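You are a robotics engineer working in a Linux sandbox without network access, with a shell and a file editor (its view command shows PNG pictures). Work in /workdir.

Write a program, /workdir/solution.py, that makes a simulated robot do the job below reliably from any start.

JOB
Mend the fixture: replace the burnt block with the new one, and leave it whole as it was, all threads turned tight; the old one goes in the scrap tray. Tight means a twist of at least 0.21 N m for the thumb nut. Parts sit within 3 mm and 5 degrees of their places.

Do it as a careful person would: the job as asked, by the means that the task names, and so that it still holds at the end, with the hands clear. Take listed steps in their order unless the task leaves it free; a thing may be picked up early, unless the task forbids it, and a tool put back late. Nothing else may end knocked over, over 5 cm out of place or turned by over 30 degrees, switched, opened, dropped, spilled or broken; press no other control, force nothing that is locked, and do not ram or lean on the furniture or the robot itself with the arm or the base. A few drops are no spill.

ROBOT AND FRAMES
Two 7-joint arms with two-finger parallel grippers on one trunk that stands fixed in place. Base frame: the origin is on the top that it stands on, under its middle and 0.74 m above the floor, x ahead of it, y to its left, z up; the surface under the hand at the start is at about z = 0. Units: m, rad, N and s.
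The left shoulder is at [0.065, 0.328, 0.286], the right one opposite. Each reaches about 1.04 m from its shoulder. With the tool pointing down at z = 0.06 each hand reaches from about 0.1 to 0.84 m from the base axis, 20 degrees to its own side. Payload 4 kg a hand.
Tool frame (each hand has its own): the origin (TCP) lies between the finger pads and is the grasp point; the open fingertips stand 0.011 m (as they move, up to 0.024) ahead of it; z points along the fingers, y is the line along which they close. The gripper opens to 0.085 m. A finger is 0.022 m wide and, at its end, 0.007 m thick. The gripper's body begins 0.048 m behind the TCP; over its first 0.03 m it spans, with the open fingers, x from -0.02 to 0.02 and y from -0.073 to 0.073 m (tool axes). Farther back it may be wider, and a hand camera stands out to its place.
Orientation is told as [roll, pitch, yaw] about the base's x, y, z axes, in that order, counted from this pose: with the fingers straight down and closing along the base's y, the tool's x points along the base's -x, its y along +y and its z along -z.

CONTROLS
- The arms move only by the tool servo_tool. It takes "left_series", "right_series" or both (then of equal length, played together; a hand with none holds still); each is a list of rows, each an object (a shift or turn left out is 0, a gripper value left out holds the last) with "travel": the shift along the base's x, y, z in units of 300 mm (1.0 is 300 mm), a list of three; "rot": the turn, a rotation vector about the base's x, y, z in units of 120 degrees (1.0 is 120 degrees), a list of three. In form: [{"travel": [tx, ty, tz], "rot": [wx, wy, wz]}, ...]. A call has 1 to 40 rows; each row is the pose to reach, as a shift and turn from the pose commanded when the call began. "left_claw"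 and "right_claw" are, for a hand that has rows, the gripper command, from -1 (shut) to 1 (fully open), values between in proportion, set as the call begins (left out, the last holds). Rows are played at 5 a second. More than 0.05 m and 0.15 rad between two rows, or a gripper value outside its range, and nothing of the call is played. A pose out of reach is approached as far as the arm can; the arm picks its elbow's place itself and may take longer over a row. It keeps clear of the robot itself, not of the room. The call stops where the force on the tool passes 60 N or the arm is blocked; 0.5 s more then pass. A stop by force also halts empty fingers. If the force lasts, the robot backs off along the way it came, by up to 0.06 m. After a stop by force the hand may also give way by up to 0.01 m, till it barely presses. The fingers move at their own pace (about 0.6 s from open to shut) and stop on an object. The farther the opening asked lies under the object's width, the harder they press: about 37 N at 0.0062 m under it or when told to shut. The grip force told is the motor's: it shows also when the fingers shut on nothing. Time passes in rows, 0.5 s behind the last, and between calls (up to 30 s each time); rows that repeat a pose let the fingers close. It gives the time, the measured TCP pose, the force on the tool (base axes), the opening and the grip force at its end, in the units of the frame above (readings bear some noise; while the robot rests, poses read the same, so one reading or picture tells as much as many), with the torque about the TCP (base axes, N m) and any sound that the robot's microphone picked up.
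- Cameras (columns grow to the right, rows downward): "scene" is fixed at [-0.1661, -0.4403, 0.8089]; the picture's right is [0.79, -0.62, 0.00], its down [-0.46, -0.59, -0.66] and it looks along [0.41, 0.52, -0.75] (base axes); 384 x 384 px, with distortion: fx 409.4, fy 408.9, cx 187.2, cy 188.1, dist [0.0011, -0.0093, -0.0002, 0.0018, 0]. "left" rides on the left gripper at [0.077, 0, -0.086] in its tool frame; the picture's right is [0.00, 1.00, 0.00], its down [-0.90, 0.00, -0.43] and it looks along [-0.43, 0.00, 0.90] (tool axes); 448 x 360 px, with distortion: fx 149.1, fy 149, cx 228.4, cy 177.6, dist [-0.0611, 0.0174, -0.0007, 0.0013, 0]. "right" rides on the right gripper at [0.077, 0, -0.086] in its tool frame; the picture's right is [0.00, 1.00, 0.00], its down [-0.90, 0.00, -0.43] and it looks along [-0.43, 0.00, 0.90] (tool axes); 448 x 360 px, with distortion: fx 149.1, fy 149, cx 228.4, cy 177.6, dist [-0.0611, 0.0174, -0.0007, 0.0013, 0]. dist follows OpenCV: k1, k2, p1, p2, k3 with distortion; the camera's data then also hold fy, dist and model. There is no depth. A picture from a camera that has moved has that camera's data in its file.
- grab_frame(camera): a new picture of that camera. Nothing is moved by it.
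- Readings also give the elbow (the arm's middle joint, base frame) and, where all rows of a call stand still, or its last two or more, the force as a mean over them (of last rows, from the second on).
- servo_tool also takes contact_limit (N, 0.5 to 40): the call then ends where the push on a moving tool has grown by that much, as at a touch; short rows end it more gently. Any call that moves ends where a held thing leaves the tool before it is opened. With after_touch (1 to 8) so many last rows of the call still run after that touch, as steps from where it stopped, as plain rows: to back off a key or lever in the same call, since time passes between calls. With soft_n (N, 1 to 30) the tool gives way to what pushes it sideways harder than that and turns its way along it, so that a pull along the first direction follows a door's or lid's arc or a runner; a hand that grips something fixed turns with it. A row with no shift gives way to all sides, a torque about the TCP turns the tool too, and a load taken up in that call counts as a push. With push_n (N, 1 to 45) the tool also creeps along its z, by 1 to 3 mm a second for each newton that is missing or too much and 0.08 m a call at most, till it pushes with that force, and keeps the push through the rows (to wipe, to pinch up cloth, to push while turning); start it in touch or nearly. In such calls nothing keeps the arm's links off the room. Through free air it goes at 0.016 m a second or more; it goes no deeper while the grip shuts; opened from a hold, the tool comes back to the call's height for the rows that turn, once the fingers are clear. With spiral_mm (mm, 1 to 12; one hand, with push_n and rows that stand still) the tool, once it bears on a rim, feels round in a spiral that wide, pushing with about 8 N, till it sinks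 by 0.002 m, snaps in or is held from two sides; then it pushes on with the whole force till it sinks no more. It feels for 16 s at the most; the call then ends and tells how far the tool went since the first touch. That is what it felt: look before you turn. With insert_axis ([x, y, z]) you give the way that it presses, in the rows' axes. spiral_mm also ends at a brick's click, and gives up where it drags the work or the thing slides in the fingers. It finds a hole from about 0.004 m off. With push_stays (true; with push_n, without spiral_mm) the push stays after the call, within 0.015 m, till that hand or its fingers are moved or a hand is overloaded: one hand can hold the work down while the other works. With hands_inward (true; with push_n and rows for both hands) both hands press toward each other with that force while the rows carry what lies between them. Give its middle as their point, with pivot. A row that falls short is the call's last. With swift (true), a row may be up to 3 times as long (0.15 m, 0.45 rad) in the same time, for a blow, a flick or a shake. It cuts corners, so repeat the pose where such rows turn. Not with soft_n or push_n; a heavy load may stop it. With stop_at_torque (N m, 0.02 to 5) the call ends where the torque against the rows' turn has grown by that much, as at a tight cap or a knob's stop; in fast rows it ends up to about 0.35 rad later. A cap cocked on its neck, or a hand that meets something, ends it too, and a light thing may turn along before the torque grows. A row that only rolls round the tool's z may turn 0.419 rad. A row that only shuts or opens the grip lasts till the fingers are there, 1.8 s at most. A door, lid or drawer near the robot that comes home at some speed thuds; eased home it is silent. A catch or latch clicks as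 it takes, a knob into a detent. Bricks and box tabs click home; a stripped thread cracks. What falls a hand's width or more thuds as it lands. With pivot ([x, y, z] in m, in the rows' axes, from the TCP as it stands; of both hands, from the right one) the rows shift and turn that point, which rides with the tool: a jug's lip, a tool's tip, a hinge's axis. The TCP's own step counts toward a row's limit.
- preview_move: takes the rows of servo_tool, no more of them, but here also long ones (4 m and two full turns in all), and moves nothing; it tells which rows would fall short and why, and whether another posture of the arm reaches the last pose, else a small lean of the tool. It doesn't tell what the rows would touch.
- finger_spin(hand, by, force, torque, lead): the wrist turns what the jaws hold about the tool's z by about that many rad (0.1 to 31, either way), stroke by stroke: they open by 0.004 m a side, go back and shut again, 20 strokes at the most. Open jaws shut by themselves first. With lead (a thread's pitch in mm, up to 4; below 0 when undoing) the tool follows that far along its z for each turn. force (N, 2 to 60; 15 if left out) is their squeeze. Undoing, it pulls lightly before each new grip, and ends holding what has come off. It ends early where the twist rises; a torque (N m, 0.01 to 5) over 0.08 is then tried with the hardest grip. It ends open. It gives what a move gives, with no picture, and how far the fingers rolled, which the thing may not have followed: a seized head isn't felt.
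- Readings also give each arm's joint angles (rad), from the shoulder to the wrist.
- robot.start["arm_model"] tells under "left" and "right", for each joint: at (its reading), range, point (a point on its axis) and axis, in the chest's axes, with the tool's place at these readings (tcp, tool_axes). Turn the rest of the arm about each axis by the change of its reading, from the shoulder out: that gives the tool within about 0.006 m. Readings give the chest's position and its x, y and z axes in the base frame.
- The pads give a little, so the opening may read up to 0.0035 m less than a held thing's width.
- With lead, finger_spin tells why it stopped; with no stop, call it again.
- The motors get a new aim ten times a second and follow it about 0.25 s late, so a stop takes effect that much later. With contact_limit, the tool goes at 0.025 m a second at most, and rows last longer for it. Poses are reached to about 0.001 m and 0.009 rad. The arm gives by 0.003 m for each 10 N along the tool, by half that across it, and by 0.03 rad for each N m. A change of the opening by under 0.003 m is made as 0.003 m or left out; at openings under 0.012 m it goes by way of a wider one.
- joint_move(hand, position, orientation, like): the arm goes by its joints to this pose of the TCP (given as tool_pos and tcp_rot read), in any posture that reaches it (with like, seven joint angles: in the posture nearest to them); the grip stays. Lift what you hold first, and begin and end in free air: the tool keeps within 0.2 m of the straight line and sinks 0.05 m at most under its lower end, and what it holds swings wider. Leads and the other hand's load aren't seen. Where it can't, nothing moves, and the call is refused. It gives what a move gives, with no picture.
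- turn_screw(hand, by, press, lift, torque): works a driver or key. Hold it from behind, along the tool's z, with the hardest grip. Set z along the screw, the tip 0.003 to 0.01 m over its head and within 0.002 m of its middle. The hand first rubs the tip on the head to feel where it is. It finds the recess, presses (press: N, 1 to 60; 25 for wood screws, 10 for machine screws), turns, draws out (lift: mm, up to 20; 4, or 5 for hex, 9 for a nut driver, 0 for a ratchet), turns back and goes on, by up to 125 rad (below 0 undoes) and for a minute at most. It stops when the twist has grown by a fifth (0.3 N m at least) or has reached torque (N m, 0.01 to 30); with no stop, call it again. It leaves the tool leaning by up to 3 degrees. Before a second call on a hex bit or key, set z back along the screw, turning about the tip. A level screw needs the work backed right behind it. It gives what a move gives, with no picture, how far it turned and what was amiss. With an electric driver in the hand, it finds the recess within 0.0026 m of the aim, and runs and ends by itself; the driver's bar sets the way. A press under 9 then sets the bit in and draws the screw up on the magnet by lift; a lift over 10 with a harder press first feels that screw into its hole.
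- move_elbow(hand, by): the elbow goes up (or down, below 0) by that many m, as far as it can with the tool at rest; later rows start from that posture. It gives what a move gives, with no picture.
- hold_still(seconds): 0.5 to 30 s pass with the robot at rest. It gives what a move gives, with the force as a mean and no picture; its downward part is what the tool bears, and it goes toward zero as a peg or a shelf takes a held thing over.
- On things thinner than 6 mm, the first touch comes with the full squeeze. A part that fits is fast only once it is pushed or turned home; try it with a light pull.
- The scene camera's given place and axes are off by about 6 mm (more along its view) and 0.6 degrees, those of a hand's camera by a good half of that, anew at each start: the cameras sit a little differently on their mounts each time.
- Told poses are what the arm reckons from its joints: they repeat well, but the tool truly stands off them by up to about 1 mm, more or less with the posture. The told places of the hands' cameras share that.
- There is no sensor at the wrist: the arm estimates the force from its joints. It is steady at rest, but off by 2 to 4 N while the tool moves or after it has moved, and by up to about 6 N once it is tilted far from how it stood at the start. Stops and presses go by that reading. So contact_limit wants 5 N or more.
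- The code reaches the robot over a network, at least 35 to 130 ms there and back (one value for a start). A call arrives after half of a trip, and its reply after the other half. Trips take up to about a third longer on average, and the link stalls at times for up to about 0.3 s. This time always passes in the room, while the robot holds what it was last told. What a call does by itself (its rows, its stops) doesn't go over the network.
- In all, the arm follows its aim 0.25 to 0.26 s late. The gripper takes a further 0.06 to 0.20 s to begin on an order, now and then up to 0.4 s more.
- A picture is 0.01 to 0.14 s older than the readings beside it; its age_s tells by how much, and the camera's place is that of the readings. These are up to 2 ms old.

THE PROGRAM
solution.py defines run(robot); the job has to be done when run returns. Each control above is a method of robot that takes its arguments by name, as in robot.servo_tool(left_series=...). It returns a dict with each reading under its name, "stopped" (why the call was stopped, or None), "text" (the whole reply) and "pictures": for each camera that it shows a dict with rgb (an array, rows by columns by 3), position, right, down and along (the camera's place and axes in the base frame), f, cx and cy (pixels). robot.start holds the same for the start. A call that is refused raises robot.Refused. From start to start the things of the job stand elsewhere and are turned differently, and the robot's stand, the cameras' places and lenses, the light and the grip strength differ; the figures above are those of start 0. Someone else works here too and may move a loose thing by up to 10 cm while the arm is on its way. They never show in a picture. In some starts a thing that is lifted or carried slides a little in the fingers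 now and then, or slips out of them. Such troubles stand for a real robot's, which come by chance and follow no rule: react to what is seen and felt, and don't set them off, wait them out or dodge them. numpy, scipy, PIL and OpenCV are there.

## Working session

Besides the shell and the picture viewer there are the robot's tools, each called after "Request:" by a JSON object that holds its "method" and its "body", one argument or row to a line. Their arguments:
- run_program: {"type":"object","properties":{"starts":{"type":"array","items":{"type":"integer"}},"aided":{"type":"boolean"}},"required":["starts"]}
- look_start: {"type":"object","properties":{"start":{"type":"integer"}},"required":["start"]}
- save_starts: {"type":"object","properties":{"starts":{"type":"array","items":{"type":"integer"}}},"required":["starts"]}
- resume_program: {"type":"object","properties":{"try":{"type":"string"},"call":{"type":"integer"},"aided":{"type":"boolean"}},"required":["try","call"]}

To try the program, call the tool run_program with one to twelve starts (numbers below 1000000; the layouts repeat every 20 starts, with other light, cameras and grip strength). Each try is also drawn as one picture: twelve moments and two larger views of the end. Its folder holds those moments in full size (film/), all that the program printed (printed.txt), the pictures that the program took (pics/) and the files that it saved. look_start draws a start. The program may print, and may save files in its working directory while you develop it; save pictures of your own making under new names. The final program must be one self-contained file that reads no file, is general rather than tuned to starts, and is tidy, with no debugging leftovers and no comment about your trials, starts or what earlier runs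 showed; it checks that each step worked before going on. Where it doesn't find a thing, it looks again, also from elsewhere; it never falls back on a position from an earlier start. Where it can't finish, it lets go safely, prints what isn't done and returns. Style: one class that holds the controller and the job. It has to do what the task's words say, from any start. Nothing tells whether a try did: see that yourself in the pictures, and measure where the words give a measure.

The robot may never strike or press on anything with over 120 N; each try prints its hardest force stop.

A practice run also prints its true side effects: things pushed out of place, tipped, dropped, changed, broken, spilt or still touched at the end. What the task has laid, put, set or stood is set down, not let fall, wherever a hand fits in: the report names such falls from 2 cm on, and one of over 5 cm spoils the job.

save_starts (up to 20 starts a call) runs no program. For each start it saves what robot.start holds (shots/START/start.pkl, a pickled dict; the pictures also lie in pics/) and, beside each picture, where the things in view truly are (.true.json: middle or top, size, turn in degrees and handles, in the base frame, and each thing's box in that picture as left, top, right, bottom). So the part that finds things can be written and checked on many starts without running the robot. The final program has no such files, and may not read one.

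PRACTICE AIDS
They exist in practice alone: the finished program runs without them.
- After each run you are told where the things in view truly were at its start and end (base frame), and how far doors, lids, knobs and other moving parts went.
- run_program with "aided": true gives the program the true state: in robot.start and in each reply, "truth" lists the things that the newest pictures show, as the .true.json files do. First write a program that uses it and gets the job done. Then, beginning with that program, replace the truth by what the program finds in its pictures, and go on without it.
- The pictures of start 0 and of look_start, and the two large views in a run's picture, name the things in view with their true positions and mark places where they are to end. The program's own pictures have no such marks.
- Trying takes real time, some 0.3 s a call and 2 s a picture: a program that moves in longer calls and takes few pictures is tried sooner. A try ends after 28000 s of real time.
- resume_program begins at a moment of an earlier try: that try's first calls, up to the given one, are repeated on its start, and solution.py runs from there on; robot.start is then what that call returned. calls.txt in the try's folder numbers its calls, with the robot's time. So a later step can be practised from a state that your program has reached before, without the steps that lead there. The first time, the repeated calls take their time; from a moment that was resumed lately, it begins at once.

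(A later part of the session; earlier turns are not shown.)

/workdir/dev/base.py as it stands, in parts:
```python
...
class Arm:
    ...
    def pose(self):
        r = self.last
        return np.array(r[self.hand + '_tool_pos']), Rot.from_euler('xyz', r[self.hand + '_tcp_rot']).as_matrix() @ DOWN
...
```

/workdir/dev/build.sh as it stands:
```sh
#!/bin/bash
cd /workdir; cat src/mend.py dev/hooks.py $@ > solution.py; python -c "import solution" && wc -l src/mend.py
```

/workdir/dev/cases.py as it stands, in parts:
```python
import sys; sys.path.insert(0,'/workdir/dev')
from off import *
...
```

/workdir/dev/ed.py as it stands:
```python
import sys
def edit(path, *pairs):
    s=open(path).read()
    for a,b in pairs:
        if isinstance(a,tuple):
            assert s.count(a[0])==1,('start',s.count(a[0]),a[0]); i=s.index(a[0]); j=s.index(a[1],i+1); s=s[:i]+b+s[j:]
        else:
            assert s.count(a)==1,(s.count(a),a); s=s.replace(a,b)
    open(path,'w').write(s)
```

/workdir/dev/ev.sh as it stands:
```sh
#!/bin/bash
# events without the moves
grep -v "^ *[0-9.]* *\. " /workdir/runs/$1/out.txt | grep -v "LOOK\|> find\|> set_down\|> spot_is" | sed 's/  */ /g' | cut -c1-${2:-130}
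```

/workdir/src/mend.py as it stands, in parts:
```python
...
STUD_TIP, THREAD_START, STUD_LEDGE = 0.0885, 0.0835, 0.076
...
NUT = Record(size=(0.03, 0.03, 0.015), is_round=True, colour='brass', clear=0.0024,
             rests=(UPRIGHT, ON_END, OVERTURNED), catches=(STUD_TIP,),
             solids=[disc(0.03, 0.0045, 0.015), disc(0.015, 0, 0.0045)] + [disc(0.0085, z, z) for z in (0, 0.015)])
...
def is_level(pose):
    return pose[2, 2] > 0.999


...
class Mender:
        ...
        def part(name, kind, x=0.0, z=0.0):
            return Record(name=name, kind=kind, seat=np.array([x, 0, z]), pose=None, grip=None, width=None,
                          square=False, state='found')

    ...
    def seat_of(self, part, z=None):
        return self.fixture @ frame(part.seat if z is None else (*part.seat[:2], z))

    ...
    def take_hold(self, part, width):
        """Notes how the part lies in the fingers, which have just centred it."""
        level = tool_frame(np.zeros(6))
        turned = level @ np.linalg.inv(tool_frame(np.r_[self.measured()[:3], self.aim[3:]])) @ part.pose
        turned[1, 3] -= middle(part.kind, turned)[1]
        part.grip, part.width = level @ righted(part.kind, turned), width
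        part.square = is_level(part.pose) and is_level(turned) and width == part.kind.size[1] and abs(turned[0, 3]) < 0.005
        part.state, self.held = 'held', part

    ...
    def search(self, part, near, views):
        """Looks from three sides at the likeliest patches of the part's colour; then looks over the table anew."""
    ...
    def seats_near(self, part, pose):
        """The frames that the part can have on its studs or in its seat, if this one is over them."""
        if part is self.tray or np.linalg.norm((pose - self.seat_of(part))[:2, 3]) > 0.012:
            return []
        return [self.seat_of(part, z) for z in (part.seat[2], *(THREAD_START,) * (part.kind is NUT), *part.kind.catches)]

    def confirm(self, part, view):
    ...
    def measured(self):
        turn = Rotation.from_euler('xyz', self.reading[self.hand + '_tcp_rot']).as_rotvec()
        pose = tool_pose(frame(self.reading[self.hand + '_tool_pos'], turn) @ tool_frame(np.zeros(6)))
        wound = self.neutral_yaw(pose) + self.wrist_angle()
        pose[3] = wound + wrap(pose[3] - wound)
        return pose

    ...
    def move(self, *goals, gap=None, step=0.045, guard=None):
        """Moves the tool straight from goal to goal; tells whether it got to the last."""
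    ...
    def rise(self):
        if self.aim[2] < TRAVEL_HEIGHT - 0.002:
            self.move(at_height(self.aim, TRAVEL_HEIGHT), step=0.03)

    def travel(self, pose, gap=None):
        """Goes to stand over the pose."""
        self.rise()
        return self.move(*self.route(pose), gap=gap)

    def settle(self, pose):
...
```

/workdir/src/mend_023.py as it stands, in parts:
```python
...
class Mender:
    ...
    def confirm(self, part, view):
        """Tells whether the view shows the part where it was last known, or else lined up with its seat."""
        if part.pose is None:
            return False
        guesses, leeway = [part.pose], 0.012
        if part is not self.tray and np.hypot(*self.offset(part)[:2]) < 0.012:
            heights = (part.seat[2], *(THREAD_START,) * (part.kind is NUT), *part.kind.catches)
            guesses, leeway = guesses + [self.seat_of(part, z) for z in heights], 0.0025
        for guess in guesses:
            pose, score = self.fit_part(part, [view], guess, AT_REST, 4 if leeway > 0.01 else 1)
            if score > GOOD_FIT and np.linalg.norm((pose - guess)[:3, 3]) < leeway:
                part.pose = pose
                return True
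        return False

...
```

View /workdir/runs/025_start12/film.png

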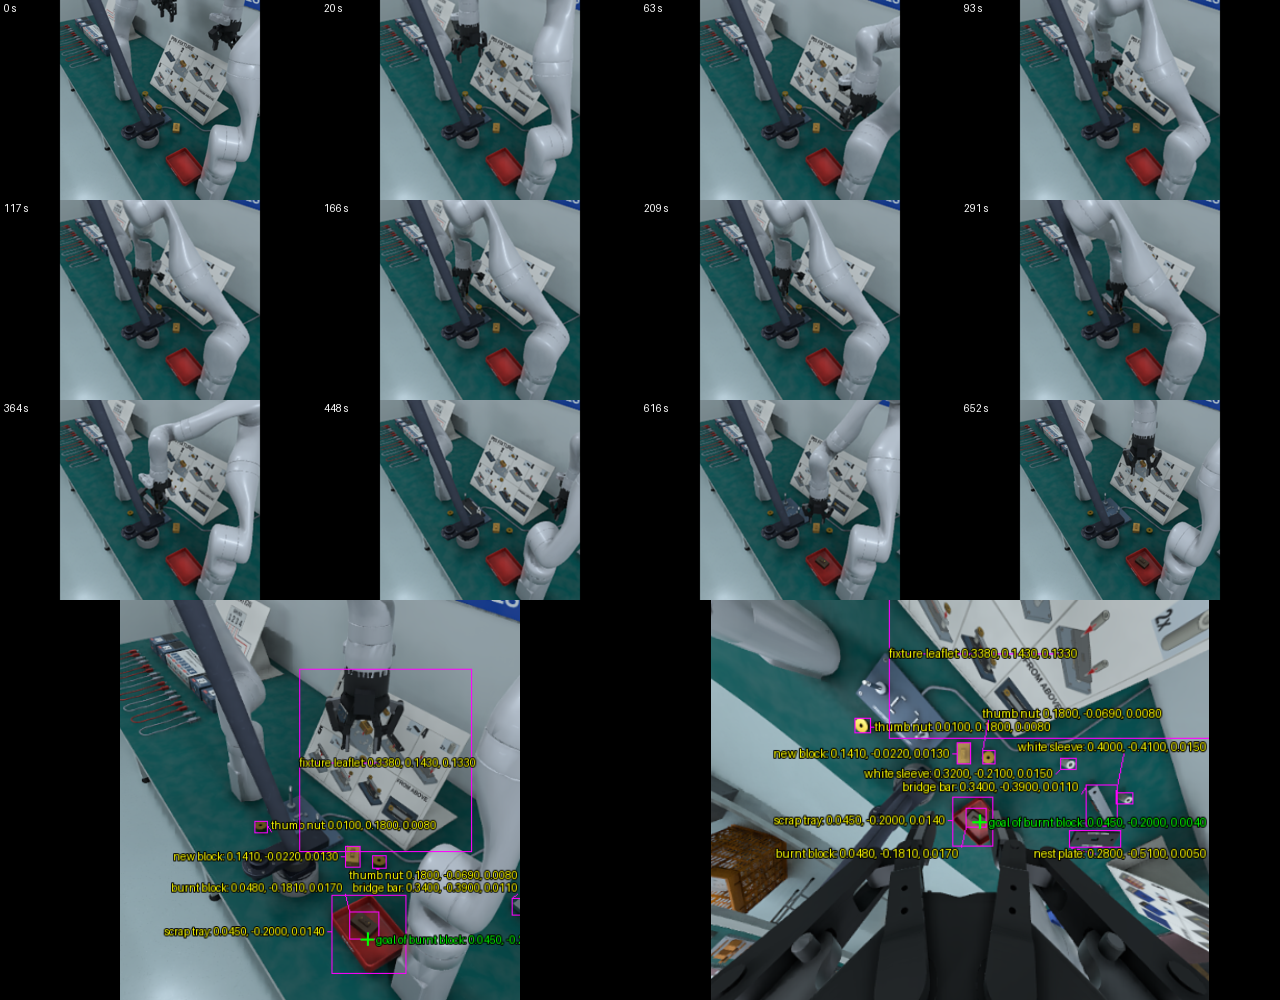

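```bash
cd /workdir; cat > /tmp/t2.py <<'EOF'
import re,glob,numpy as np
for d in sorted(glob.glob('/workdir/runs/023*')+glob.glob('/workdir/runs/025*')):
    E=[]
    for l in open(d+'/out.txt'):
        m=re.search(r'to \[([^\]]*)\] \[([^\]]*)\] err \[([^\]]*)\] \[([^\]]*)\]',l)
        if m and 'STOP' not in l and abs(float(m.group(1).split()[2])-145)<0.1: E.append([float(x) for x in (m.group(3)+' '+m.group(4)).split()])
    E=np.array(E); np.set_printoptions(precision=1,suppress=True,linewidth=200)
    print(d[-12:],len(E),'mean',E.mean(0),'sd',E.std(0),'max',np.abs(E).max(0))
EOF
python /tmp/t2.py
```

```text
s/023_start0 86 mean [ 0.   0.  -0.   0.   0.  -0.4] sd [0.4 0.4 0.3 3.2 3.3 2.9] max [ 1.3  0.9  1.  10.   7.   9. ]
s/023_start1 85 mean [ 0.   0.1 -0.  -0.5  0.4  0.2] sd [0.4 0.4 0.4 2.4 2.8 2.3] max [1.1 1.3 0.9 5.  7.  5. ]
/023_start11 47 mean [-0.1 -0.1 -0.1 -0.4  0.1  0.8] sd [0.3 0.4 0.4 2.4 2.6 2.1] max [0.7 1.  0.9 7.  7.  4. ]
/023_start12 41 mean [ 0.  -0.   1.  -0.1 -0.6 -0. ] sd [0.3 0.4 0.5 2.2 2.4 1.7] max [0.9 0.8 1.7 5.  7.  4. ]
/023_start15 87 mean [-0.  -0.   0.   0.4  0.4 -0.6] sd [0.3 0.4 0.4 2.7 2.6 2.4] max [0.9 0.9 0.9 6.  9.  5. ]
/023_start16 86 mean [-0.   0.1  0.   0.4  1.3  0.6] sd [0.4 0.3 0.4 3.2 2.7 3. ] max [ 1.   0.7  1.  10.   7.   9. ]
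/023_start19 93 mean [ 0.  -0.1 -0.   0.2  0.6 -0.5] sd [0.4 0.4 0.3 3.2 2.2 2.5] max [ 0.9  0.9  0.8 11.   5.   6. ]
s/023_start2 87 mean [ 0.   0.1  0.1  0.7 -0.5 -0.3] sd [0.4 0.3 0.4 2.4 2.4 2.3] max [1.3 0.9 1.4 7.  6.  8. ]
s/023_start3 77 mean [ 0.  -0.1 -0.  -0.2  0.6 -0.1] sd [0.4 0.4 0.3 3.1 3.  2.4] max [0.9 1.3 0.8 9.  9.  6. ]
s/023_start5 89 mean [-0.  -0.   0.1 -0.   0.7  0.4] sd [0.4 0.3 0.4 2.7 2.4 2.4] max [1.  0.9 1.3 7.  6.  5. ]
s/023_start7 90 mean [ 0.   0.  -0.  -0.1 -0.1 -0.6] sd [0.3 0.3 0.4 2.6 2.5 2.7] max [0.8 0.8 1.1 6.  7.  6. ]
s/023_start9 93 mean [-0.  -0.  -0.   0.2 -0.7 -0.6] sd [0.3 0.3 0.4 2.5 2.3 2.7] max [1.  0.9 1.2 7.  7.  7. ]
/025_start12 74 mean [ 0.   0.4  1.5  0.2 -4.6  1.5] sd [0.3 0.5 0.9 2.6 4.4 2.9] max [ 0.7  1.5  3.3  6.  13.   7. ]
s/025_start3 90 mean [-0.   0.   0.   0.9  0.1  0.6] sd [0.3 0.4 0.4 3.  2.8 2.1] max [ 0.9  1.   1.  11.   9.   6. ]
```

```bash
cd /workdir; cat > /tmp/e.py <<'EOF'
import sys; sys.path.insert(0,'/workdir/dev')
from ed import edit
edit('/workdir/src/mend.py',
('''        """Goes to stand over the pose."""
        self.rise()
        return self.move(*self.route(pose), gap=gap)
''','''        """Goes to stand over the pose, and makes up for what the arm has lost on the way."""
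        self.rise()
        route = self.route(pose)
        if not self.move(*route, gap=gap):
            return False
        error = self.measured() - self.aim
        if np.abs(error[:3]).max() > 0.0012:
            self.aim += 0.75 * error
        return self.move(route[-1])
'''),
("""        part.square = is_level(part.pose) and is_level(turned) and width == part.kind.size[1] and abs(turned[0, 3]) < 0.005
""","""        part.square = (is_level(part.pose) and is_level(turned) and width == part.kind.size[1]
                       and abs(turned[0, 3]) < 0.005)
"""),
("""        return [self.seat_of(part, z) for z in (part.seat[2], *(THREAD_START,) * (part.kind is NUT), *part.kind.catches)]
""","""        heights = (part.seat[2], *(THREAD_START,) * (part.kind is NUT), *part.kind.catches)
        return [self.seat_of(part, z) for z in heights]
"""))
EOF
python /tmp/e.py; dev/build.sh; dev/ev.sh 025_start3 150 | sed -n 1,14p; grep -c . runs/025_start3/calls.txt
```

```text
1318 src/mend.py
 17.4 guess [207.5 135.0] 90.0
 44.5 FIXTURE [204.9 129.8] 89.98 cam [0.1 3.0 0.5] [0.08 -0.15 0.05] E [-0.1 -0.2 0.0] yaw -0.0 tilt 0/0
 44.5 > survey_table 
 44.5 > overview 
 49.9 > overview 
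 52.4 > overview 
 55.7 > search scrap tray
 67.7 DETECT scrap tray 0.73 place [152.5 -55.0 20.0] at [153.7 -57.3 14.2] up [-0.00 0.00 1.00] E [-0.3 -0.3 0.2] yaw 0.1 tilt 0/0
 67.7 > search new block
 84.3 DETECT new block 0.78 place [60.0 165.0 20.0] at [56.0 165.2 8.0] up [0.00 -0.00 1.00] E [-0.0 0.2 -0.5] yaw 0.4 tilt 0/0
 84.3 > take_off thumb nut
 91.8 fit thumb nut 0.89 at [205.1 190.3 76.0] moved [0.2 0.4 -0.0] E [0.1 0.3 0.5] yaw -0.0 tilt 0/0
 91.8 > pick thumb nut
 91.8 > unscrew thumb nut
489
```

Request:
{"method": "run_program", "body": {
  "starts": [12,11,19,7,4,6,8,10,14,18,13,17],
  "aided": true
}}

```text
start 12: the program ran to its end; ended at 1122 s after 639 calls; force stops 0; side effects: none; picture: runs/026_start12/film.png
truly, at the start (base frame, m): new block middle [0.141, -0.022, 0.013], turned -131.0 degrees; nest plate middle [0.105, 0.13, 0.033], turned -90.0 degrees; bridge bar middle [0.105, 0.13, 0.065], turned -90.0 degrees; white sleeve middle [0.105, 0.19, 0.051], turned -90.0 degrees; white sleeve middle [0.105, 0.07, 0.051], turned -90.0 degrees; thumb nut middle [0.105, 0.19, 0.083], turned -90.0 degrees; thumb nut middle [0.105, 0.07, 0.083], turned -90.0 degrees; burnt block middle [0.105, 0.13, 0.025], turned -90.0 degrees; scrap tray top [0.045, -0.2, 0.004], turned -93.0 degrees; fixture leaflet middle [0.338, 0.143, 0.133], turned -86.0 degrees
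truly, at the end (base frame, m): new block middle [0.105, 0.13, 0.025], turned -90.0 degrees; nest plate middle [0.105, 0.13, 0.033], turned -90.0 degrees; bridge bar middle [0.105, 0.13, 0.065], turned -90.0 degrees; white sleeve middle [0.105, 0.19, 0.051], turned -88.0 degrees; thumb nut middle [0.105, 0.19, 0.083], turned 146.0 degrees; thumb nut middle [0.105, 0.07, 0.083], turned -157.0 degrees; burnt block middle [0.049, -0.182, 0.017], turned -78.0 degrees; scrap tray top [0.045, -0.2, 0.004], turned -93.0 degrees; scrap tray middle [0.045, -0.2, 0.014], turned -93.0 degrees

start 11: the program ran to its end; ended at 1089 s after 620 calls; force stops 0; side effects: none; picture: runs/026_start11/film.png
truly, at the start (base frame, m): new block middle [0.057, 0.074, 0.013], turned -171.0 degrees; nest plate middle [0.155, 0.13, 0.033], turned -90.0 degrees; bridge bar middle [0.155, 0.13, 0.065], turned -90.0 degrees; white sleeve middle [0.155, 0.19, 0.051], turned -90.0 degrees; white sleeve middle [0.155, 0.07, 0.051], turned -90.0 degrees; thumb nut middle [0.155, 0.19, 0.083], turned -90.0 degrees; thumb nut middle [0.155, 0.07, 0.083], turned -90.0 degrees; burnt block middle [0.155, 0.13, 0.025], turned -90.0 degrees; scrap tray top [0.217, -0.137, 0.004], turned 117.0 degrees; fixture leaflet middle [0.455, 0.124, 0.133], turned -93.0 degrees; scrap tray middle [0.217, -0.137, 0.014], turned 117.0 degrees
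truly, at the end (base frame, m): new block middle [0.155, 0.13, 0.025], turned -89.0 degrees; nest plate middle [0.155, 0.13, 0.033], turned -90.0 degrees; bridge bar middle [0.155, 0.13, 0.065], turned -90.0 degrees; white sleeve middle [0.155, 0.19, 0.051], turned -97.0 degrees; white sleeve middle [0.155, 0.07, 0.051], turned -72.0 degrees; thumb nut middle [0.155, 0.19, 0.083], turned -90.0 degrees; thumb nut middle [0.155, 0.07, 0.083], turned 28.0 degrees; burnt block middle [0.217, -0.136, 0.017], turned -128.0 degrees; scrap tray top [0.217, -0.137, 0.004], turned 117.0 degrees; scrap tray middle [0.217, -0.137, 0.014], turned 117.0 degrees; fixture leaflet middle [0.455, 0.124, 0.133], turned -93.0 degrees

start 19: the program ran to its end; ended at 981 s after 515 calls; force stops 0; side effects: none; picture: runs/026_start19/film.png
truly, at the start (base frame, m): new block middle [0.125, 0.227, 0.013], turned -84.0 degrees; nest plate middle [0.205, 0.13, 0.033], turned -90.0 degrees; bridge bar middle [0.205, 0.13, 0.065], turned -90.0 degrees; white sleeve middle [0.205, 0.19, 0.051], turned -90.0 degrees; white sleeve middle [0.205, 0.07, 0.051], turned -90.0 degrees; thumb nut middle [0.205, 0.19, 0.083], turned -90.0 degrees; thumb nut middle [0.205, 0.07, 0.083], turned -90.0 degrees; scrap tray top [0.207, -0.156, 0.004], turned 125.0 degrees; fixture leaflet middle [0.461, 0.255, 0.133], turned -77.0 degrees; scrap tray middle [0.207, -0.156, 0.014], turned 125.0 degrees
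truly, at the end (base frame, m): new block middle [0.205, 0.13, 0.025], turned -90.0 degrees; nest plate middle [0.205, 0.13, 0.033], turned -90.0 degrees; bridge bar middle [0.205, 0.129, 0.065], turned 90.0 degrees; white sleeve middle [0.205, 0.191, 0.051], turned -95.0 degrees; white sleeve middle [0.205, 0.07, 0.051], turned -105.0 degrees; thumb nut middle [0.205, 0.19, 0.083], turned 34.0 degrees; thumb nut middle [0.205, 0.07, 0.083], turned 14.0 degrees; burnt block middle [0.206, -0.153, 0.017], turned -119.0 degrees; scrap tray top [0.207, -0.156, 0.004], turned 125.0 degrees; scrap tray middle [0.207, -0.156, 0.014], turned 125.0 degrees

start 7: the program ran to its end; ended at 1004 s after 526 calls; force stops 0; side effects: none; picture: runs/026_start7/film.png
truly, at the start (base frame, m): new block middle [0.111, 0.202, 0.013], turned -62.0 degrees; nest plate middle [0.205, 0.13, 0.033], turned -90.0 degrees; bridge bar middle [0.205, 0.13, 0.065], turned -90.0 degrees; white sleeve middle [0.205, 0.19, 0.051], turned -90.0 degrees; white sleeve middle [0.205, 0.07, 0.051], turned -90.0 degrees; thumb nut middle [0.205, 0.19, 0.083], turned -90.0 degrees; thumb nut middle [0.205, 0.07, 0.083], turned -90.0 degrees; scrap tray top [0.145, -0.2, 0.004], turned -93.0 degrees; fixture leaflet middle [0.439, 0.176, 0.133], turned -82.0 degrees
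truly, at the end (base frame, m): new block middle [0.205, 0.13, 0.025], turned 90.0 degrees; nest plate middle [0.205, 0.131, 0.033], turned -90.0 degrees; bridge bar middle [0.206, 0.13, 0.065], turned -90.0 degrees; white sleeve middle [0.206, 0.19, 0.051], turned 17.0 degrees; white sleeve middle [0.205, 0.07, 0.051], turned -96.0 degrees; thumb nut middle [0.205, 0.19, 0.083], turned 61.0 degrees; thumb nut middle [0.205, 0.07, 0.083], turned -2.0 degrees; burnt block middle [0.148, -0.2, 0.017], turned -117.0 degrees; scrap tray top [0.145, -0.2, 0.004], turned -93.0 degrees; scrap tray middle [0.145, -0.2, 0.014], turned -93.0 degrees

start 4: the program ran to its end; ended at 1245 s after 663 calls; force stops 1, the hardest at 60 N; side effects: none; picture: runs/026_start4/film.png
truly, at the start (base frame, m): new block middle [0.213, -0.049, 0.013], turned 167.0 degrees; nest plate middle [0.205, 0.13, 0.033], turned -90.0 degrees; bridge bar middle [0.205, 0.13, 0.065], turned -90.0 degrees; white sleeve middle [0.205, 0.19, 0.051], turned -90.0 degrees; white sleeve middle [0.205, 0.07, 0.051], turned -90.0 degrees; thumb nut middle [0.205, 0.19, 0.083], turned -90.0 degrees; thumb nut middle [0.205, 0.07, 0.083], turned -90.0 degrees; burnt block middle [0.205, 0.13, 0.025], turned -90.0 degrees; scrap tray top [0.145, -0.2, 0.004], turned -93.0 degrees; fixture leaflet middle [0.503, 0.203, 0.133], turned -93.0 degrees; scrap tray middle [0.145, -0.2, 0.014], turned -93.0 degrees
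truly, at the end (base frame, m): new block middle [0.205, 0.13, 0.025], turned -90.0 degrees; nest plate middle [0.205, 0.13, 0.033], turned -90.0 degrees; bridge bar middle [0.205, 0.13, 0.065], turned 90.0 degrees; white sleeve middle [0.206, 0.19, 0.051], turned -51.0 degrees; white sleeve middle [0.206, 0.07, 0.051], turned -92.0 degrees; thumb nut middle [0.205, 0.19, 0.083], turned 118.0 degrees; thumb nut middle [0.205, 0.07, 0.083], turned 85.0 degrees; burnt block middle [0.148, -0.197, 0.017], turned -118.0 degrees; scrap tray top [0.145, -0.2, 0.004], turned -93.0 degrees; scrap tray middle [0.145, -0.2, 0.014], turned -93.0 degrees

start 6: the program ran to its end; ended at 1027 s after 507 calls; force stops 0; side effects: none; picture: runs/026_start6/film.png
truly, at the start (base frame, m): new block middle [0.073, 0.092, 0.013], turned -102.0 degrees; nest plate middle [0.205, 0.13, 0.033], turned -90.0 degrees; bridge bar middle [0.205, 0.13, 0.065], turned -90.0 degrees; white sleeve middle [0.205, 0.19, 0.051], turned -90.0 degrees; white sleeve middle [0.205, 0.07, 0.051], turned -90.0 degrees; thumb nut middle [0.205, 0.19, 0.083], turned -90.0 degrees; thumb nut middle [0.205, 0.07, 0.083], turned -90.0 degrees; scrap tray top [0.145, -0.2, 0.004], turned -93.0 degrees; fixture leaflet middle [0.463, 0.147, 0.133], turned -84.0 degrees
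truly, at the end (base frame, m): new block middle [0.205, 0.13, 0.025], turned -90.0 degrees; nest plate middle [0.205, 0.13, 0.033], turned -90.0 degrees; bridge bar middle [0.205, 0.13, 0.065], turned -90.0 degrees; white sleeve middle [0.205, 0.07, 0.051], turned -66.0 degrees; thumb nut middle [0.205, 0.19, 0.083], turned 122.0 degrees; thumb nut middle [0.205, 0.07, 0.083], turned 15.0 degrees; burnt block middle [0.148, -0.203, 0.017], turned -119.0 degrees; scrap tray top [0.145, -0.2, 0.004], turned -93.0 degrees; scrap tray middle [0.145, -0.2, 0.014], turned -93.0 degrees

start 8: the program ran to its end; ended at 1038 s after 512 calls; force stops 0; side effects: none; picture: runs/026_start8/film.png
truly, at the start (base frame, m): new block middle [0.245, -0.015, 0.013], turned 31.0 degrees; nest plate middle [0.205, 0.13, 0.033], turned -90.0 degrees; bridge bar middle [0.205, 0.13, 0.065], turned -90.0 degrees; white sleeve middle [0.205, 0.19, 0.051], turned -90.0 degrees; white sleeve middle [0.205, 0.07, 0.051], turned -90.0 degrees; thumb nut middle [0.205, 0.19, 0.083], turned -90.0 degrees; thumb nut middle [0.205, 0.07, 0.083], turned -90.0 degrees; scrap tray top [0.145, -0.2, 0.004], turned -93.0 degrees; fixture leaflet middle [0.497, 0.179, 0.133], turned -82.0 degrees; scrap tray middle [0.145, -0.2, 0.014], turned -93.0 degrees
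truly, at the end (base frame, m): new block middle [0.205, 0.13, 0.025], turned 90.0 degrees; nest plate middle [0.205, 0.13, 0.033], turned -90.0 degrees; bridge bar middle [0.206, 0.131, 0.065], turned -90.0 degrees; white sleeve middle [0.206, 0.07, 0.051], turned -61.0 degrees; thumb nut middle [0.205, 0.19, 0.083], turned 22.0 degrees; thumb nut middle [0.205, 0.07, 0.083], turned -1.0 degrees; burnt block middle [0.146, -0.2, 0.017], turned -116.0 degrees; scrap tray top [0.145, -0.2, 0.004], turned -93.0 degrees; scrap tray middle [0.145, -0.2, 0.014], turned -93.0 degrees

start 10: the program ran to its end; ended at 1020 s after 558 calls; force stops 0; side effects: none; picture: runs/026_start10/film.png
truly, at the start (base frame, m): new block middle [0.08, 0.118, 0.013], turned 18.0 degrees; nest plate middle [0.205, 0.23, 0.033], turned -90.0 degrees; bridge bar middle [0.205, 0.23, 0.065], turned -90.0 degrees; white sleeve middle [0.205, 0.29, 0.051], turned -90.0 degrees; white sleeve middle [0.205, 0.17, 0.051], turned -90.0 degrees; thumb nut middle [0.205, 0.29, 0.083], turned -90.0 degrees; thumb nut middle [0.205, 0.17, 0.083], turned -90.0 degrees; burnt block middle [0.205, 0.23, 0.025], turned -90.0 degrees; scrap tray top [0.232, -0.053, 0.004], turned 173.0 degrees; fixture leaflet middle [0.489, 0.291, 0.133], turned -91.0 degrees; scrap tray middle [0.232, -0.053, 0.014], turned 173.0 degrees
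truly, at the end (base frame, m): new block middle [0.205, 0.23, 0.025], turned 90.0 degrees; nest plate middle [0.205, 0.23, 0.033], turned -90.0 degrees; bridge bar middle [0.205, 0.23, 0.065], turned -90.0 degrees; white sleeve middle [0.204, 0.29, 0.051], turned -80.0 degrees; white sleeve middle [0.205, 0.17, 0.051], turned -101.0 degrees; thumb nut middle [0.205, 0.29, 0.083], turned 67.0 degrees; thumb nut middle [0.205, 0.17, 0.083], turned 29.0 degrees; burnt block middle [0.233, -0.049, 0.017], turned -112.0 degrees; scrap tray top [0.232, -0.053, 0.004], turned 173.0 degrees; scrap tray middle [0.232, -0.053, 0.014], turned 173.0 degrees

start 14: the program ran to its end; ended at 993 s after 502 calls; force stops 0; side effects: none; picture: runs/026_start14/film.png
truly, at the start (base frame, m): new block middle [0.175, -0.083, 0.013], turned -111.0 degrees; nest plate middle [0.205, 0.13, 0.033], turned -90.0 degrees; bridge bar middle [0.205, 0.13, 0.065], turned -90.0 degrees; white sleeve middle [0.205, 0.19, 0.051], turned -90.0 degrees; white sleeve middle [0.205, 0.07, 0.051], turned -90.0 degrees; thumb nut middle [0.205, 0.19, 0.083], turned -90.0 degrees; thumb nut middle [0.205, 0.07, 0.083], turned -90.0 degrees; scrap tray top [0.145, -0.2, 0.004], turned -93.0 degrees; fixture leaflet middle [0.444, 0.226, 0.133], turned -88.0 degrees
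truly, at the end (base frame, m): new block middle [0.205, 0.13, 0.025], turned -90.0 degrees; nest plate middle [0.206, 0.13, 0.033], turned -90.0 degrees; bridge bar middle [0.205, 0.13, 0.065], turned -90.0 degrees; white sleeve middle [0.205, 0.07, 0.051], turned -88.0 degrees; thumb nut middle [0.205, 0.19, 0.083], turned 0.0 degrees; thumb nut middle [0.205, 0.07, 0.083], turned -4.0 degrees; burnt block middle [0.147, -0.198, 0.017], turned -119.0 degrees; scrap tray top [0.145, -0.2, 0.004], turned -93.0 degrees; scrap tray middle [0.145, -0.2, 0.014], turned -93.0 degrees

start 18: the program ran to its end; ended at 1026 s after 536 calls; force stops 0; side effects: none; picture: runs/026_start18/film.png
truly, at the start (base frame, m): new block middle [0.239, 0.074, 0.013], turned -136.0 degrees; nest plate middle [0.205, 0.23, 0.033], turned -90.0 degrees; bridge bar middle [0.205, 0.23, 0.065], turned -90.0 degrees; white sleeve middle [0.205, 0.29, 0.051], turned -90.0 degrees; white sleeve middle [0.205, 0.17, 0.051], turned -90.0 degrees; thumb nut middle [0.205, 0.29, 0.083], turned -90.0 degrees; thumb nut middle [0.205, 0.17, 0.083], turned -90.0 degrees; scrap tray top [0.145, -0.1, 0.004], turned -93.0 degrees; fixture leaflet middle [0.441, 0.221, 0.133], turned -86.0 degrees; scrap tray middle [0.145, -0.1, 0.014], turned -93.0 degrees
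truly, at the end (base frame, m): new block middle [0.205, 0.23, 0.025], turned -90.0 degrees; nest plate middle [0.206, 0.23, 0.033], turned -90.0 degrees; bridge bar middle [0.205, 0.231, 0.065], turned -90.0 degrees; white sleeve middle [0.205, 0.291, 0.051], turned -82.0 degrees; white sleeve middle [0.205, 0.171, 0.051], turned -100.0 degrees; thumb nut middle [0.205, 0.29, 0.083], turned 55.0 degrees; thumb nut middle [0.205, 0.17, 0.083], turned 119.0 degrees; burnt block middle [0.146, -0.079, 0.017], turned -108.0 degrees; scrap tray top [0.145, -0.1, 0.004], turned -93.0 degrees; scrap tray middle [0.145, -0.1, 0.014], turned -93.0 degrees

start 13: the program ran to its end; ended at 205 s after 112 calls; force stops 0; side effects: none; picture: runs/026_start13/film.png
truly, at the start (base frame, m): new block middle [0.201, 0.025, 0.013], turned 158.0 degrees; nest plate middle [0.155, 0.18, 0.033], turned -90.0 degrees; bridge bar middle [0.155, 0.18, 0.065], turned -90.0 degrees; white sleeve middle [0.155, 0.24, 0.051], turned -90.0 degrees; white sleeve middle [0.155, 0.12, 0.051], turned -90.0 degrees; thumb nut middle [0.155, 0.24, 0.083], turned -90.0 degrees; thumb nut middle [0.155, 0.12, 0.083], turned -90.0 degrees; scrap tray top [0.095, -0.15, 0.004], turned -93.0 degrees; fixture leaflet middle [0.438, 0.185, 0.133], turned -86.0 degrees
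truly, at the end (base frame, m): new block middle [0.201, 0.025, 0.013], turned 158.0 degrees; nest plate middle [0.155, 0.18, 0.033], turned -90.0 degrees; bridge bar middle [0.155, 0.18, 0.065], turned -90.0 degrees; thumb nut middle [0.155, 0.24, 0.083], turned -90.0 degrees; thumb nut middle [0.155, 0.12, 0.083], turned -90.0 degrees; scrap tray top [0.095, -0.15, 0.004], turned -93.0 degrees; short divider middle [0.049, -0.55, 0.032], turned -90.0 degrees; long divider middle [0.088, -0.55, 0.032], turned -90.0 degrees; long divider middle [0.124, -0.55, 0.032], turned -90.0 degrees; long divider middle [0.16, -0.55, 0.032], turned -90.0 degrees; divider holder middle [0.105, -0.55, 0.011], turned -90.0 degrees; scrap tray middle [0.095, -0.15, 0.014], turned -93.0 degrees
Stopped: the thumb nut is not to be seen. Not done: take off a thumb nut; take off a thumb nut; take off a bridge bar; take off a sleeve; take off a sleeve; take off a nest plate; put the burnt block in the tray; fit a new block; fit a nest plate; fit a sleeve; fit a sleeve; fit a bridge bar; fit a thumb nut; fit a thumb nut; check the finished job

start 17: the program ran to its end; ended at 1014 s after 533 calls; force stops 0; side effects: none; picture: runs/026_start17/film.png
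truly, at the start (base frame, m): new block middle [0.282, -0.093, 0.013], turned 81.0 degrees; nest plate middle [0.195, -0.23, 0.033], turned 90.0 degrees; bridge bar middle [0.195, -0.23, 0.065], turned 90.0 degrees; white sleeve middle [0.195, -0.29, 0.051], turned 90.0 degrees; white sleeve middle [0.195, -0.17, 0.051], turned 90.0 degrees; thumb nut middle [0.195, -0.29, 0.083], turned 90.0 degrees; thumb nut middle [0.195, -0.17, 0.083], turned 90.0 degrees; scrap tray top [0.255, 0.1, 0.004], turned 87.0 degrees; scrap tray middle [0.255, 0.1, 0.014], turned 87.0 degrees
truly, at the end (base frame, m): nest plate middle [0.195, -0.23, 0.033], turned 90.0 degrees; bridge bar middle [0.195, -0.23, 0.065], turned 90.0 degrees; white sleeve middle [0.196, -0.17, 0.051], turned 90.0 degrees; thumb nut middle [0.195, -0.29, 0.083], turned 164.0 degrees; thumb nut middle [0.195, -0.17, 0.083], turned -98.0 degrees; burnt block middle [0.256, 0.099, 0.017], turned 121.0 degrees; scrap tray top [0.255, 0.1, 0.004], turned 87.0 degrees; scrap tray middle [0.255, 0.1, 0.014], turned 87.0 degrees
```

```bash
cd /workdir; python dev/sum.py 026 | cut -c1-420; dev/ev.sh 026_start13 170 | head -30
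```

```text
== 026_start10  | 1020.2  END real 1447
   44.1 FIXTURE [204.4 229.9] 90.02 cam [0.6 -3.0 -7.9] [-0.32 0.35 -0.35] E [-0.6 -0.1 0.0] yaw 0.0 tilt 0/0
   mounts block:0 plate:0 plate:0 sleeve:0 sleeve:1 bar:0 nut:0 nut:0 | spins 4.974T 0.192T 5.236T 0.192T | picks 15 overviews 3
   odd: 528.7 bed
== 026_start11  | 1088.8  END real 1605
   44.4 FIXTURE [154.9 130.3] 90.0 cam [-3.9 0.6 -0.5] [-0.42 0.29 0.09] E [-0.1 0.3 0.0] yaw 0.0 tilt 0/0
   mounts block:0 plate:0 sleeve:2 sleeve:0 sleeve:1 bar:0 nut:0 nut:0 | spins 4.992T 0.384T 5.847T 0.192T | picks 16 overviews 3
   odd: 658.7 bed
== 026_start12  | 1121.6  END real 1622
   44.0 FIXTURE [105.3 130.0] 90.12 cam [2.1 2.9 -6.6] [-0.07 0.11 0.03] E [0.3 0.0 0.0] yaw 0.1 tilt 0/0
   mounts block:0 plate:0 sleeve:0 sleeve:0 bar:0 nut:0 nut:0 | spins 5.986T 0.017T 7.959T 0.209T | picks 14 overviews 5
== 026_start13 Stopped: the thumb nut is not to be seen. Not done: take off a thumb nut; take off a thumb nut; take off a bri | 205.0  END real 249
   46.0 FIXTURE [155.4 180.1] 90.09 cam [0.4 1.8 0.2] [0.02 -0.24 -0.28] E [0.4 0.1 0.0] yaw 0.1 tilt 0/0
   mounts  | spins  | picks 0 overviews 8
   odd: 98.5 stops so far: 1']; 104.7 stops so far: 1']; 105.8 stops so far: 1']; 109.8 stops so far: 2']; 111.0 stops so far: 2']; 118.4 stops so far: 2']; 123.1 stops so far: 2']; 125.8 stops so far: 2']; 130.9 stops so far: 2']; 138.9 stops so far: 2']; 142.8 stops so far: 2']; 150.2 REACH; 155.1 stops so far: 2']; 157.2 stops so far: 2']; 162.5 stops so far: 2']; 170.5 stops so far: 2']; 173.4 stops so far: 2']; 
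== 026_start14  | 993.0  END real 1430
   43.8 FIXTURE [204.7 130.1] 89.91 cam [0.3 -3.5 2.8] [0.51 -0.12 0.12] E [-0.3 0.1 0.0] yaw -0.1 tilt 0/0
   mounts block:0 plate:0 sleeve:0 sleeve:1 bar:0 nut:0 nut:0 | spins 5.376T 0.035T 5.445T 0.035T | picks 14 overviews 3
== 026_start17  | 1014.2  END real 1435
   44.6 FIXTURE [195.1 -229.9] 90.07 cam [1.0 -1.9 -1.3] [-0.11 -0.07 0.09] E [0.1 0.1 0.0] yaw 0.1 tilt 0/0
   mounts block:0 plate:0 sleeve:1 sleeve:0 bar:0 nut:0 nut:0 | spins 5.498T 0.017T 4.992T 0.017T | picks 14 overviews 3
== 026_start18  | 1026.2  END real 1483
   44.6 FIXTURE [205.0 229.9] 90.12 cam [3.0 1.7 -9.4] [-0.10 0.10 -0.07] E [-0.0 -0.1 0.0] yaw 0.1 tilt 0/0
   mounts block:0 plate:0 sleeve:1 sleeve:2 bar:0 nut:0 nut:0 | spins 4.992T 0.209T 5.009T 1.274T | picks 14 overviews 3
== 026_start19  | 980.7  END real 1385
   43.3 FIXTURE [205.5 130.3] 90.11 cam [1.6 -3.1 2.4] [-0.04 -0.20 -0.01] E [0.5 0.3 0.0] yaw 0.1 tilt 0/0
   mounts block:0 plate:0 sleeve:0 sleeve:2 bar:1 nut:0 nut:0 | spins 4.974T 0.646T 4.974T 0.297T | picks 15 overviews 3
== 026_start4  | 1245.1  END real 1781
   45.5 FIXTURE [205.5 129.6] 90.04 cam [-1.1 -1.8 5.2] [-0.32 -0.17 -0.38] E [0.5 -0.4 0.0] yaw 0.0 tilt 0/0
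   mounts block:0 plate:0 sleeve:1 sleeve:0 bar:0 nut:0 nut:0 | spins 5.62T 0.035T 4.992T 0.384T | picks 21 overviews 3
   odd: 372.9 pick; 638.9 pick; 761.3 pick; 816.7 stops so far: 1, the hardest at 60 N']; 817.8 stops so far: 1, the hardest at 60 N']; 818.8 stops so far: 1, the hardest at 60 N']; 819.8 stops so far: 1, the hardest at 60 N']; 821.2 stops so far: 1, the hardest at 60 N']; 822.8 stops so far: 1, the hardest at 60 N']; 825.0 stops so far: 1, the hardest at 60 N']; 827.9 stops so far: 1, the hardest at 60 N']; 830.3 st
== 026_start6  | 1026.7  END real 1471
   45.2 FIXTURE [204.9 129.8] 89.97 cam [1.2 4.4 1.8] [-0.30 -0.32 0.33] E [-0.1 -0.2 0.0] yaw -0.0 tilt 0/0
   mounts block:0 plate:0 sleeve:0 sleeve:0 bar:0 nut:0 nut:0 | spins 5.358T 0.541T 5.376T 0.209T | picks 15 overviews 3
   odd: 653.1 grasp; 653.1 pick
== 026_start7  | 1004.0  END real 1486
   43.6 FIXTURE [204.8 129.6] 89.99 cam [-1.1 -1.5 -6.4] [0.35 0.02 -0.19] E [-0.2 -0.4 -0.0] yaw -0.0 tilt 0/0
   mounts block:0 plate:0 sleeve:0 sleeve:1 bar:0 nut:0 nut:1 | spins 5.428T 0.035T 4.992T 0.559T | picks 15 overviews 3
== 026_start8  | 1038.3  END real 1491
   44.9 FIXTURE [204.8 130.2] 90.09 cam [0.7 2.2 6.1] [-0.20 -0.34 -0.27] E [-0.2 0.2 0.0] yaw 0.1 tilt 0/0
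   mounts block:0 plate:0 sleeve:2 sleeve:0 bar:1 nut:0 nut:0 | spins 5.358T 0.017T 5.847T 0.384T | picks 14 overviews 3
 17.4 guess [150.0 180.0] 90.0
 46.0 FIXTURE [155.4 180.1] 90.09 cam [0.4 1.8 0.2] [0.02 -0.24 -0.28] E [0.4 0.1 0.0] yaw 0.1 tilt 0/0
 46.0 > survey_table 
 46.0 > overview 
 51.6 > overview 
 54.2 > overview 
 57.7 > search scrap tray
 73.3 DETECT scrap tray 0.71 place [95.0 -150.0 20.0] at [94.5 -149.6 14.2] up [0.00 0.00 1.00] E [-0.5 0.4 0.2] yaw 0.4 tilt 0/0
 73.3 > search new block
 88.7 DETECT new block 0.61 place [202.5 27.5 20.0] at [201.0 25.4 8.0] up [-0.00 0.00 1.00] E [0.0 0.4 -0.5] yaw -0.4 tilt 0/0
 98.5 preview right hand would fall short: row 5, 6, 7 (row 5: joint 4, 6 at its end (1 is at the shoulder); short by 0.006 m and 0.035 rad; another posture of the 
 109.8 > take_off thumb nut
 111.0 preview right hand would fall short: row 7, 8 (row 7: the arm would meet the other arm; short by 0.011 m and 0.0 rad; another posture of the arm reaches the l
 118.4 fit thumb nut 0.00 at [153.4 240.2 76.0] moved [-1.8 0.1 0.0] E [-1.6 0.2 0.5] yaw 0.0 tilt 0/0
 118.4 fit thumb nut 0.00 at [153.4 240.2 76.0] moved [-1.8 0.1 0.0] E [-1.6 0.2 0.5] yaw 0.0 tilt 0/0
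 118.4 fit thumb nut 0.00 at [155.8 239.4 83.5] moved [0.5 -0.7 -0.0] E [0.8 -0.6 8.0] yaw 0.0 tilt 0/0
 118.4 fit thumb nut 0.00 at [155.8 240.8 88.5] moved [0.6 0.8 -0.0] E [0.8 0.8 13.0] yaw -0.0 tilt 0/0
 118.4 > search thumb nut
 118.4 > overview 
 123.1 > overview 
 142.8 DETECT thumb nut 0.11 place [42.5 -547.5 20.0] at [39.9 -538.8 27.2] up [1.00 -0.02 -0.00] E [-115.1 -658.8 -55.8] yaw 0.0 tilt 90/0
 142.8 > overview 
 162.5 DETECT thumb nut 0.53 place [45.0 -545.0 20.0] at [53.6 -542.9 14.3] up [-0.89 0.00 -0.46] E [-103.2 -662.9 -69.8] yaw 0.0 tilt 63/0
 180.7 DETECT thumb nut 0.15 place [45.0 -577.5 20.0] at [40.7 -577.1 27.1] up [1.00 -0.00 -0.00] E [-114.3 -697.1 -55.9] yaw -0.0 tilt 90/0
 197.8 DETECT thumb nut 0.20 place [85.0 -490.0 20.0] at [86.5 -489.9 15.1] up [1.00 -0.02 -0.00] E [-68.4 -610.0 -67.9] yaw 0.0 tilt 90/0
 197.8 > overview 
 203.9 > overview 
 205.0 > withdraw 
 205.0 END real 249
```

```bash
cd /workdir; grep -n "" runs/026_start13/out.txt | sed 's/  */ /g' | awk -F: '{print}' | sed -n '/> search new block/,/> search thumb nut/p' | cut -c1-420
```

```text
48: 73.3 > search new block
49: 79.7 . 9 to [244.9 69.9 145.0] [-1.57 0.00 0.00] err [0.2 -0.2 -0.3] [1 2 -2] F [2 -2 2] gap [85.3] q [1.6 0.5 0.6 1.8 -0.4 0.9 0.8] el 0.65 
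50: 79.7 LOOK 18
51: 82.6 . 9 to [202.5 87.5 145.0] [-0.70 0.00 0.00] err [0.0 0.2 0.0] [-1 0 -6] F [0 -3 0] gap [85.3] q [1.5 0.5 0.4 1.8 -0.2 0.9 1.4] el 0.65 
52: 82.6 LOOK 19
53: 88.7 . 25 to [202.5 -32.5 145.0] [-3.95 0.00 0.00] err [-0.3 -0.6 0.4] [2 6 3] F [2 -1 1] gap [85.3] q [2.1 0.6 1.3 2.2 -0.7 1.0 -1.1] el 0.64 
54: 88.7 LOOK 20
55: 88.7 DETECT new block 0.61 place [202.5 27.5 20.0] at [201.0 25.4 8.0] up [-0.00 0.00 1.00] E [0.0 0.4 -0.5] yaw -0.4 tilt 0/0
56: 98.5 . 16 to [545.0 132.5 260.0] [-2.63 0.00 0.00] err [-23.3 16.9 35.6] [104 35 -107] F [-3 1 4] gap [85.3] q [1.0 0.9 0.8 0.6 -0.6 1.7 -0.0] el 0.54 STOP stopped in row 16 (right hand): the arm was blocked (hand on something outside); the commanded pose is now the measured one ['stops so far: 1']
57: 98.5 preview right hand would fall short: row 5, 6, 7 (row 5: joint 4, 6 at its end (1 is at the shoulder); short by 0.006 m and 0.035 rad; another posture of the 
58: 104.7 . 18 to [545.0 132.5 260.0] [-0.86 0.00 0.00] err [-5.3 -0.9 5.9] [14 -39 -54] F [-8 -1 17] gap [85.3] q [1.0 1.2 1.9 0.4 -1.7 2.0 1.8] el 0.44 ['stops so far: 1']
59: 105.8 . 2 to [545.0 132.5 260.0] [-0.86 0.00 0.00] err [-5.4 2.8 4.8] [11 12 -39] F [-28 -12 14] gap [83.2] q [1.0 1.2 1.9 0.5 -1.7 2.0 1.8] el 0.43 ['stops so far: 1']
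60: 105.8 LOOK 21
61: 109.8 . 9 to [545.0 132.5 260.0] [-3.16 0.00 0.00] err [-33.4 43.2 -6.8] [146 -13 -103] F [0 1 -2] gap [85.3] q [1.1 1.2 1.8 0.5 -1.5 1.9 -0.4] el 0.44 STOP stopped in row 9 (right hand): the arm was blocked (hand on something outside); the commanded pose is now the measured one ['stops so far: 2']
62: 109.8 > take_off thumb nut
63: 111.0 . 2 to [511.6 175.7 253.2] [-3.01 0.00 0.00] err [-3.7 13.7 7.7] [-19 26 -46] F [-34 -18 -8] gap [85.3] q [1.0 1.2 1.7 0.3 -1.5 1.9 -0.6] el 0.45 ['stops so far: 2']
64: 111.0 > find thumb nut
65: 111.0 preview right hand would fall short: row 7, 8 (row 7: the arm would meet the other arm; short by 0.011 m and 0.0 rad; another posture of the arm reaches the l
66: 118.4 . 17 to [155.3 240.1 145.0] [-3.23 0.00 0.00] err [0.6 -0.8 0.7] [-17 21 19] F [-0 -1 1] gap [85.3] q [1.6 0.8 0.3 1.3 -0.3 1.1 -1.3] el 0.59 ['stops so far: 2']
67: 118.4 LOOK 22
68: 118.4 fit thumb nut 0.00 at [153.4 240.2 76.0] moved [-1.8 0.1 0.0] E [-1.6 0.2 0.5] yaw 0.0 tilt 0/0
69: 118.4 fit thumb nut 0.00 at [153.4 240.2 76.0] moved [-1.8 0.1 0.0] E [-1.6 0.2 0.5] yaw 0.0 tilt 0/0
70: 118.4 fit thumb nut 0.00 at [155.8 239.4 83.5] moved [0.5 -0.7 -0.0] E [0.8 -0.6 8.0] yaw 0.0 tilt 0/0
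71: 118.4 fit thumb nut 0.00 at [155.8 240.8 88.5] moved [0.6 0.8 -0.0] E [0.8 0.8 13.0] yaw -0.0 tilt 0/0
72: 118.4 > search thumb nut
```

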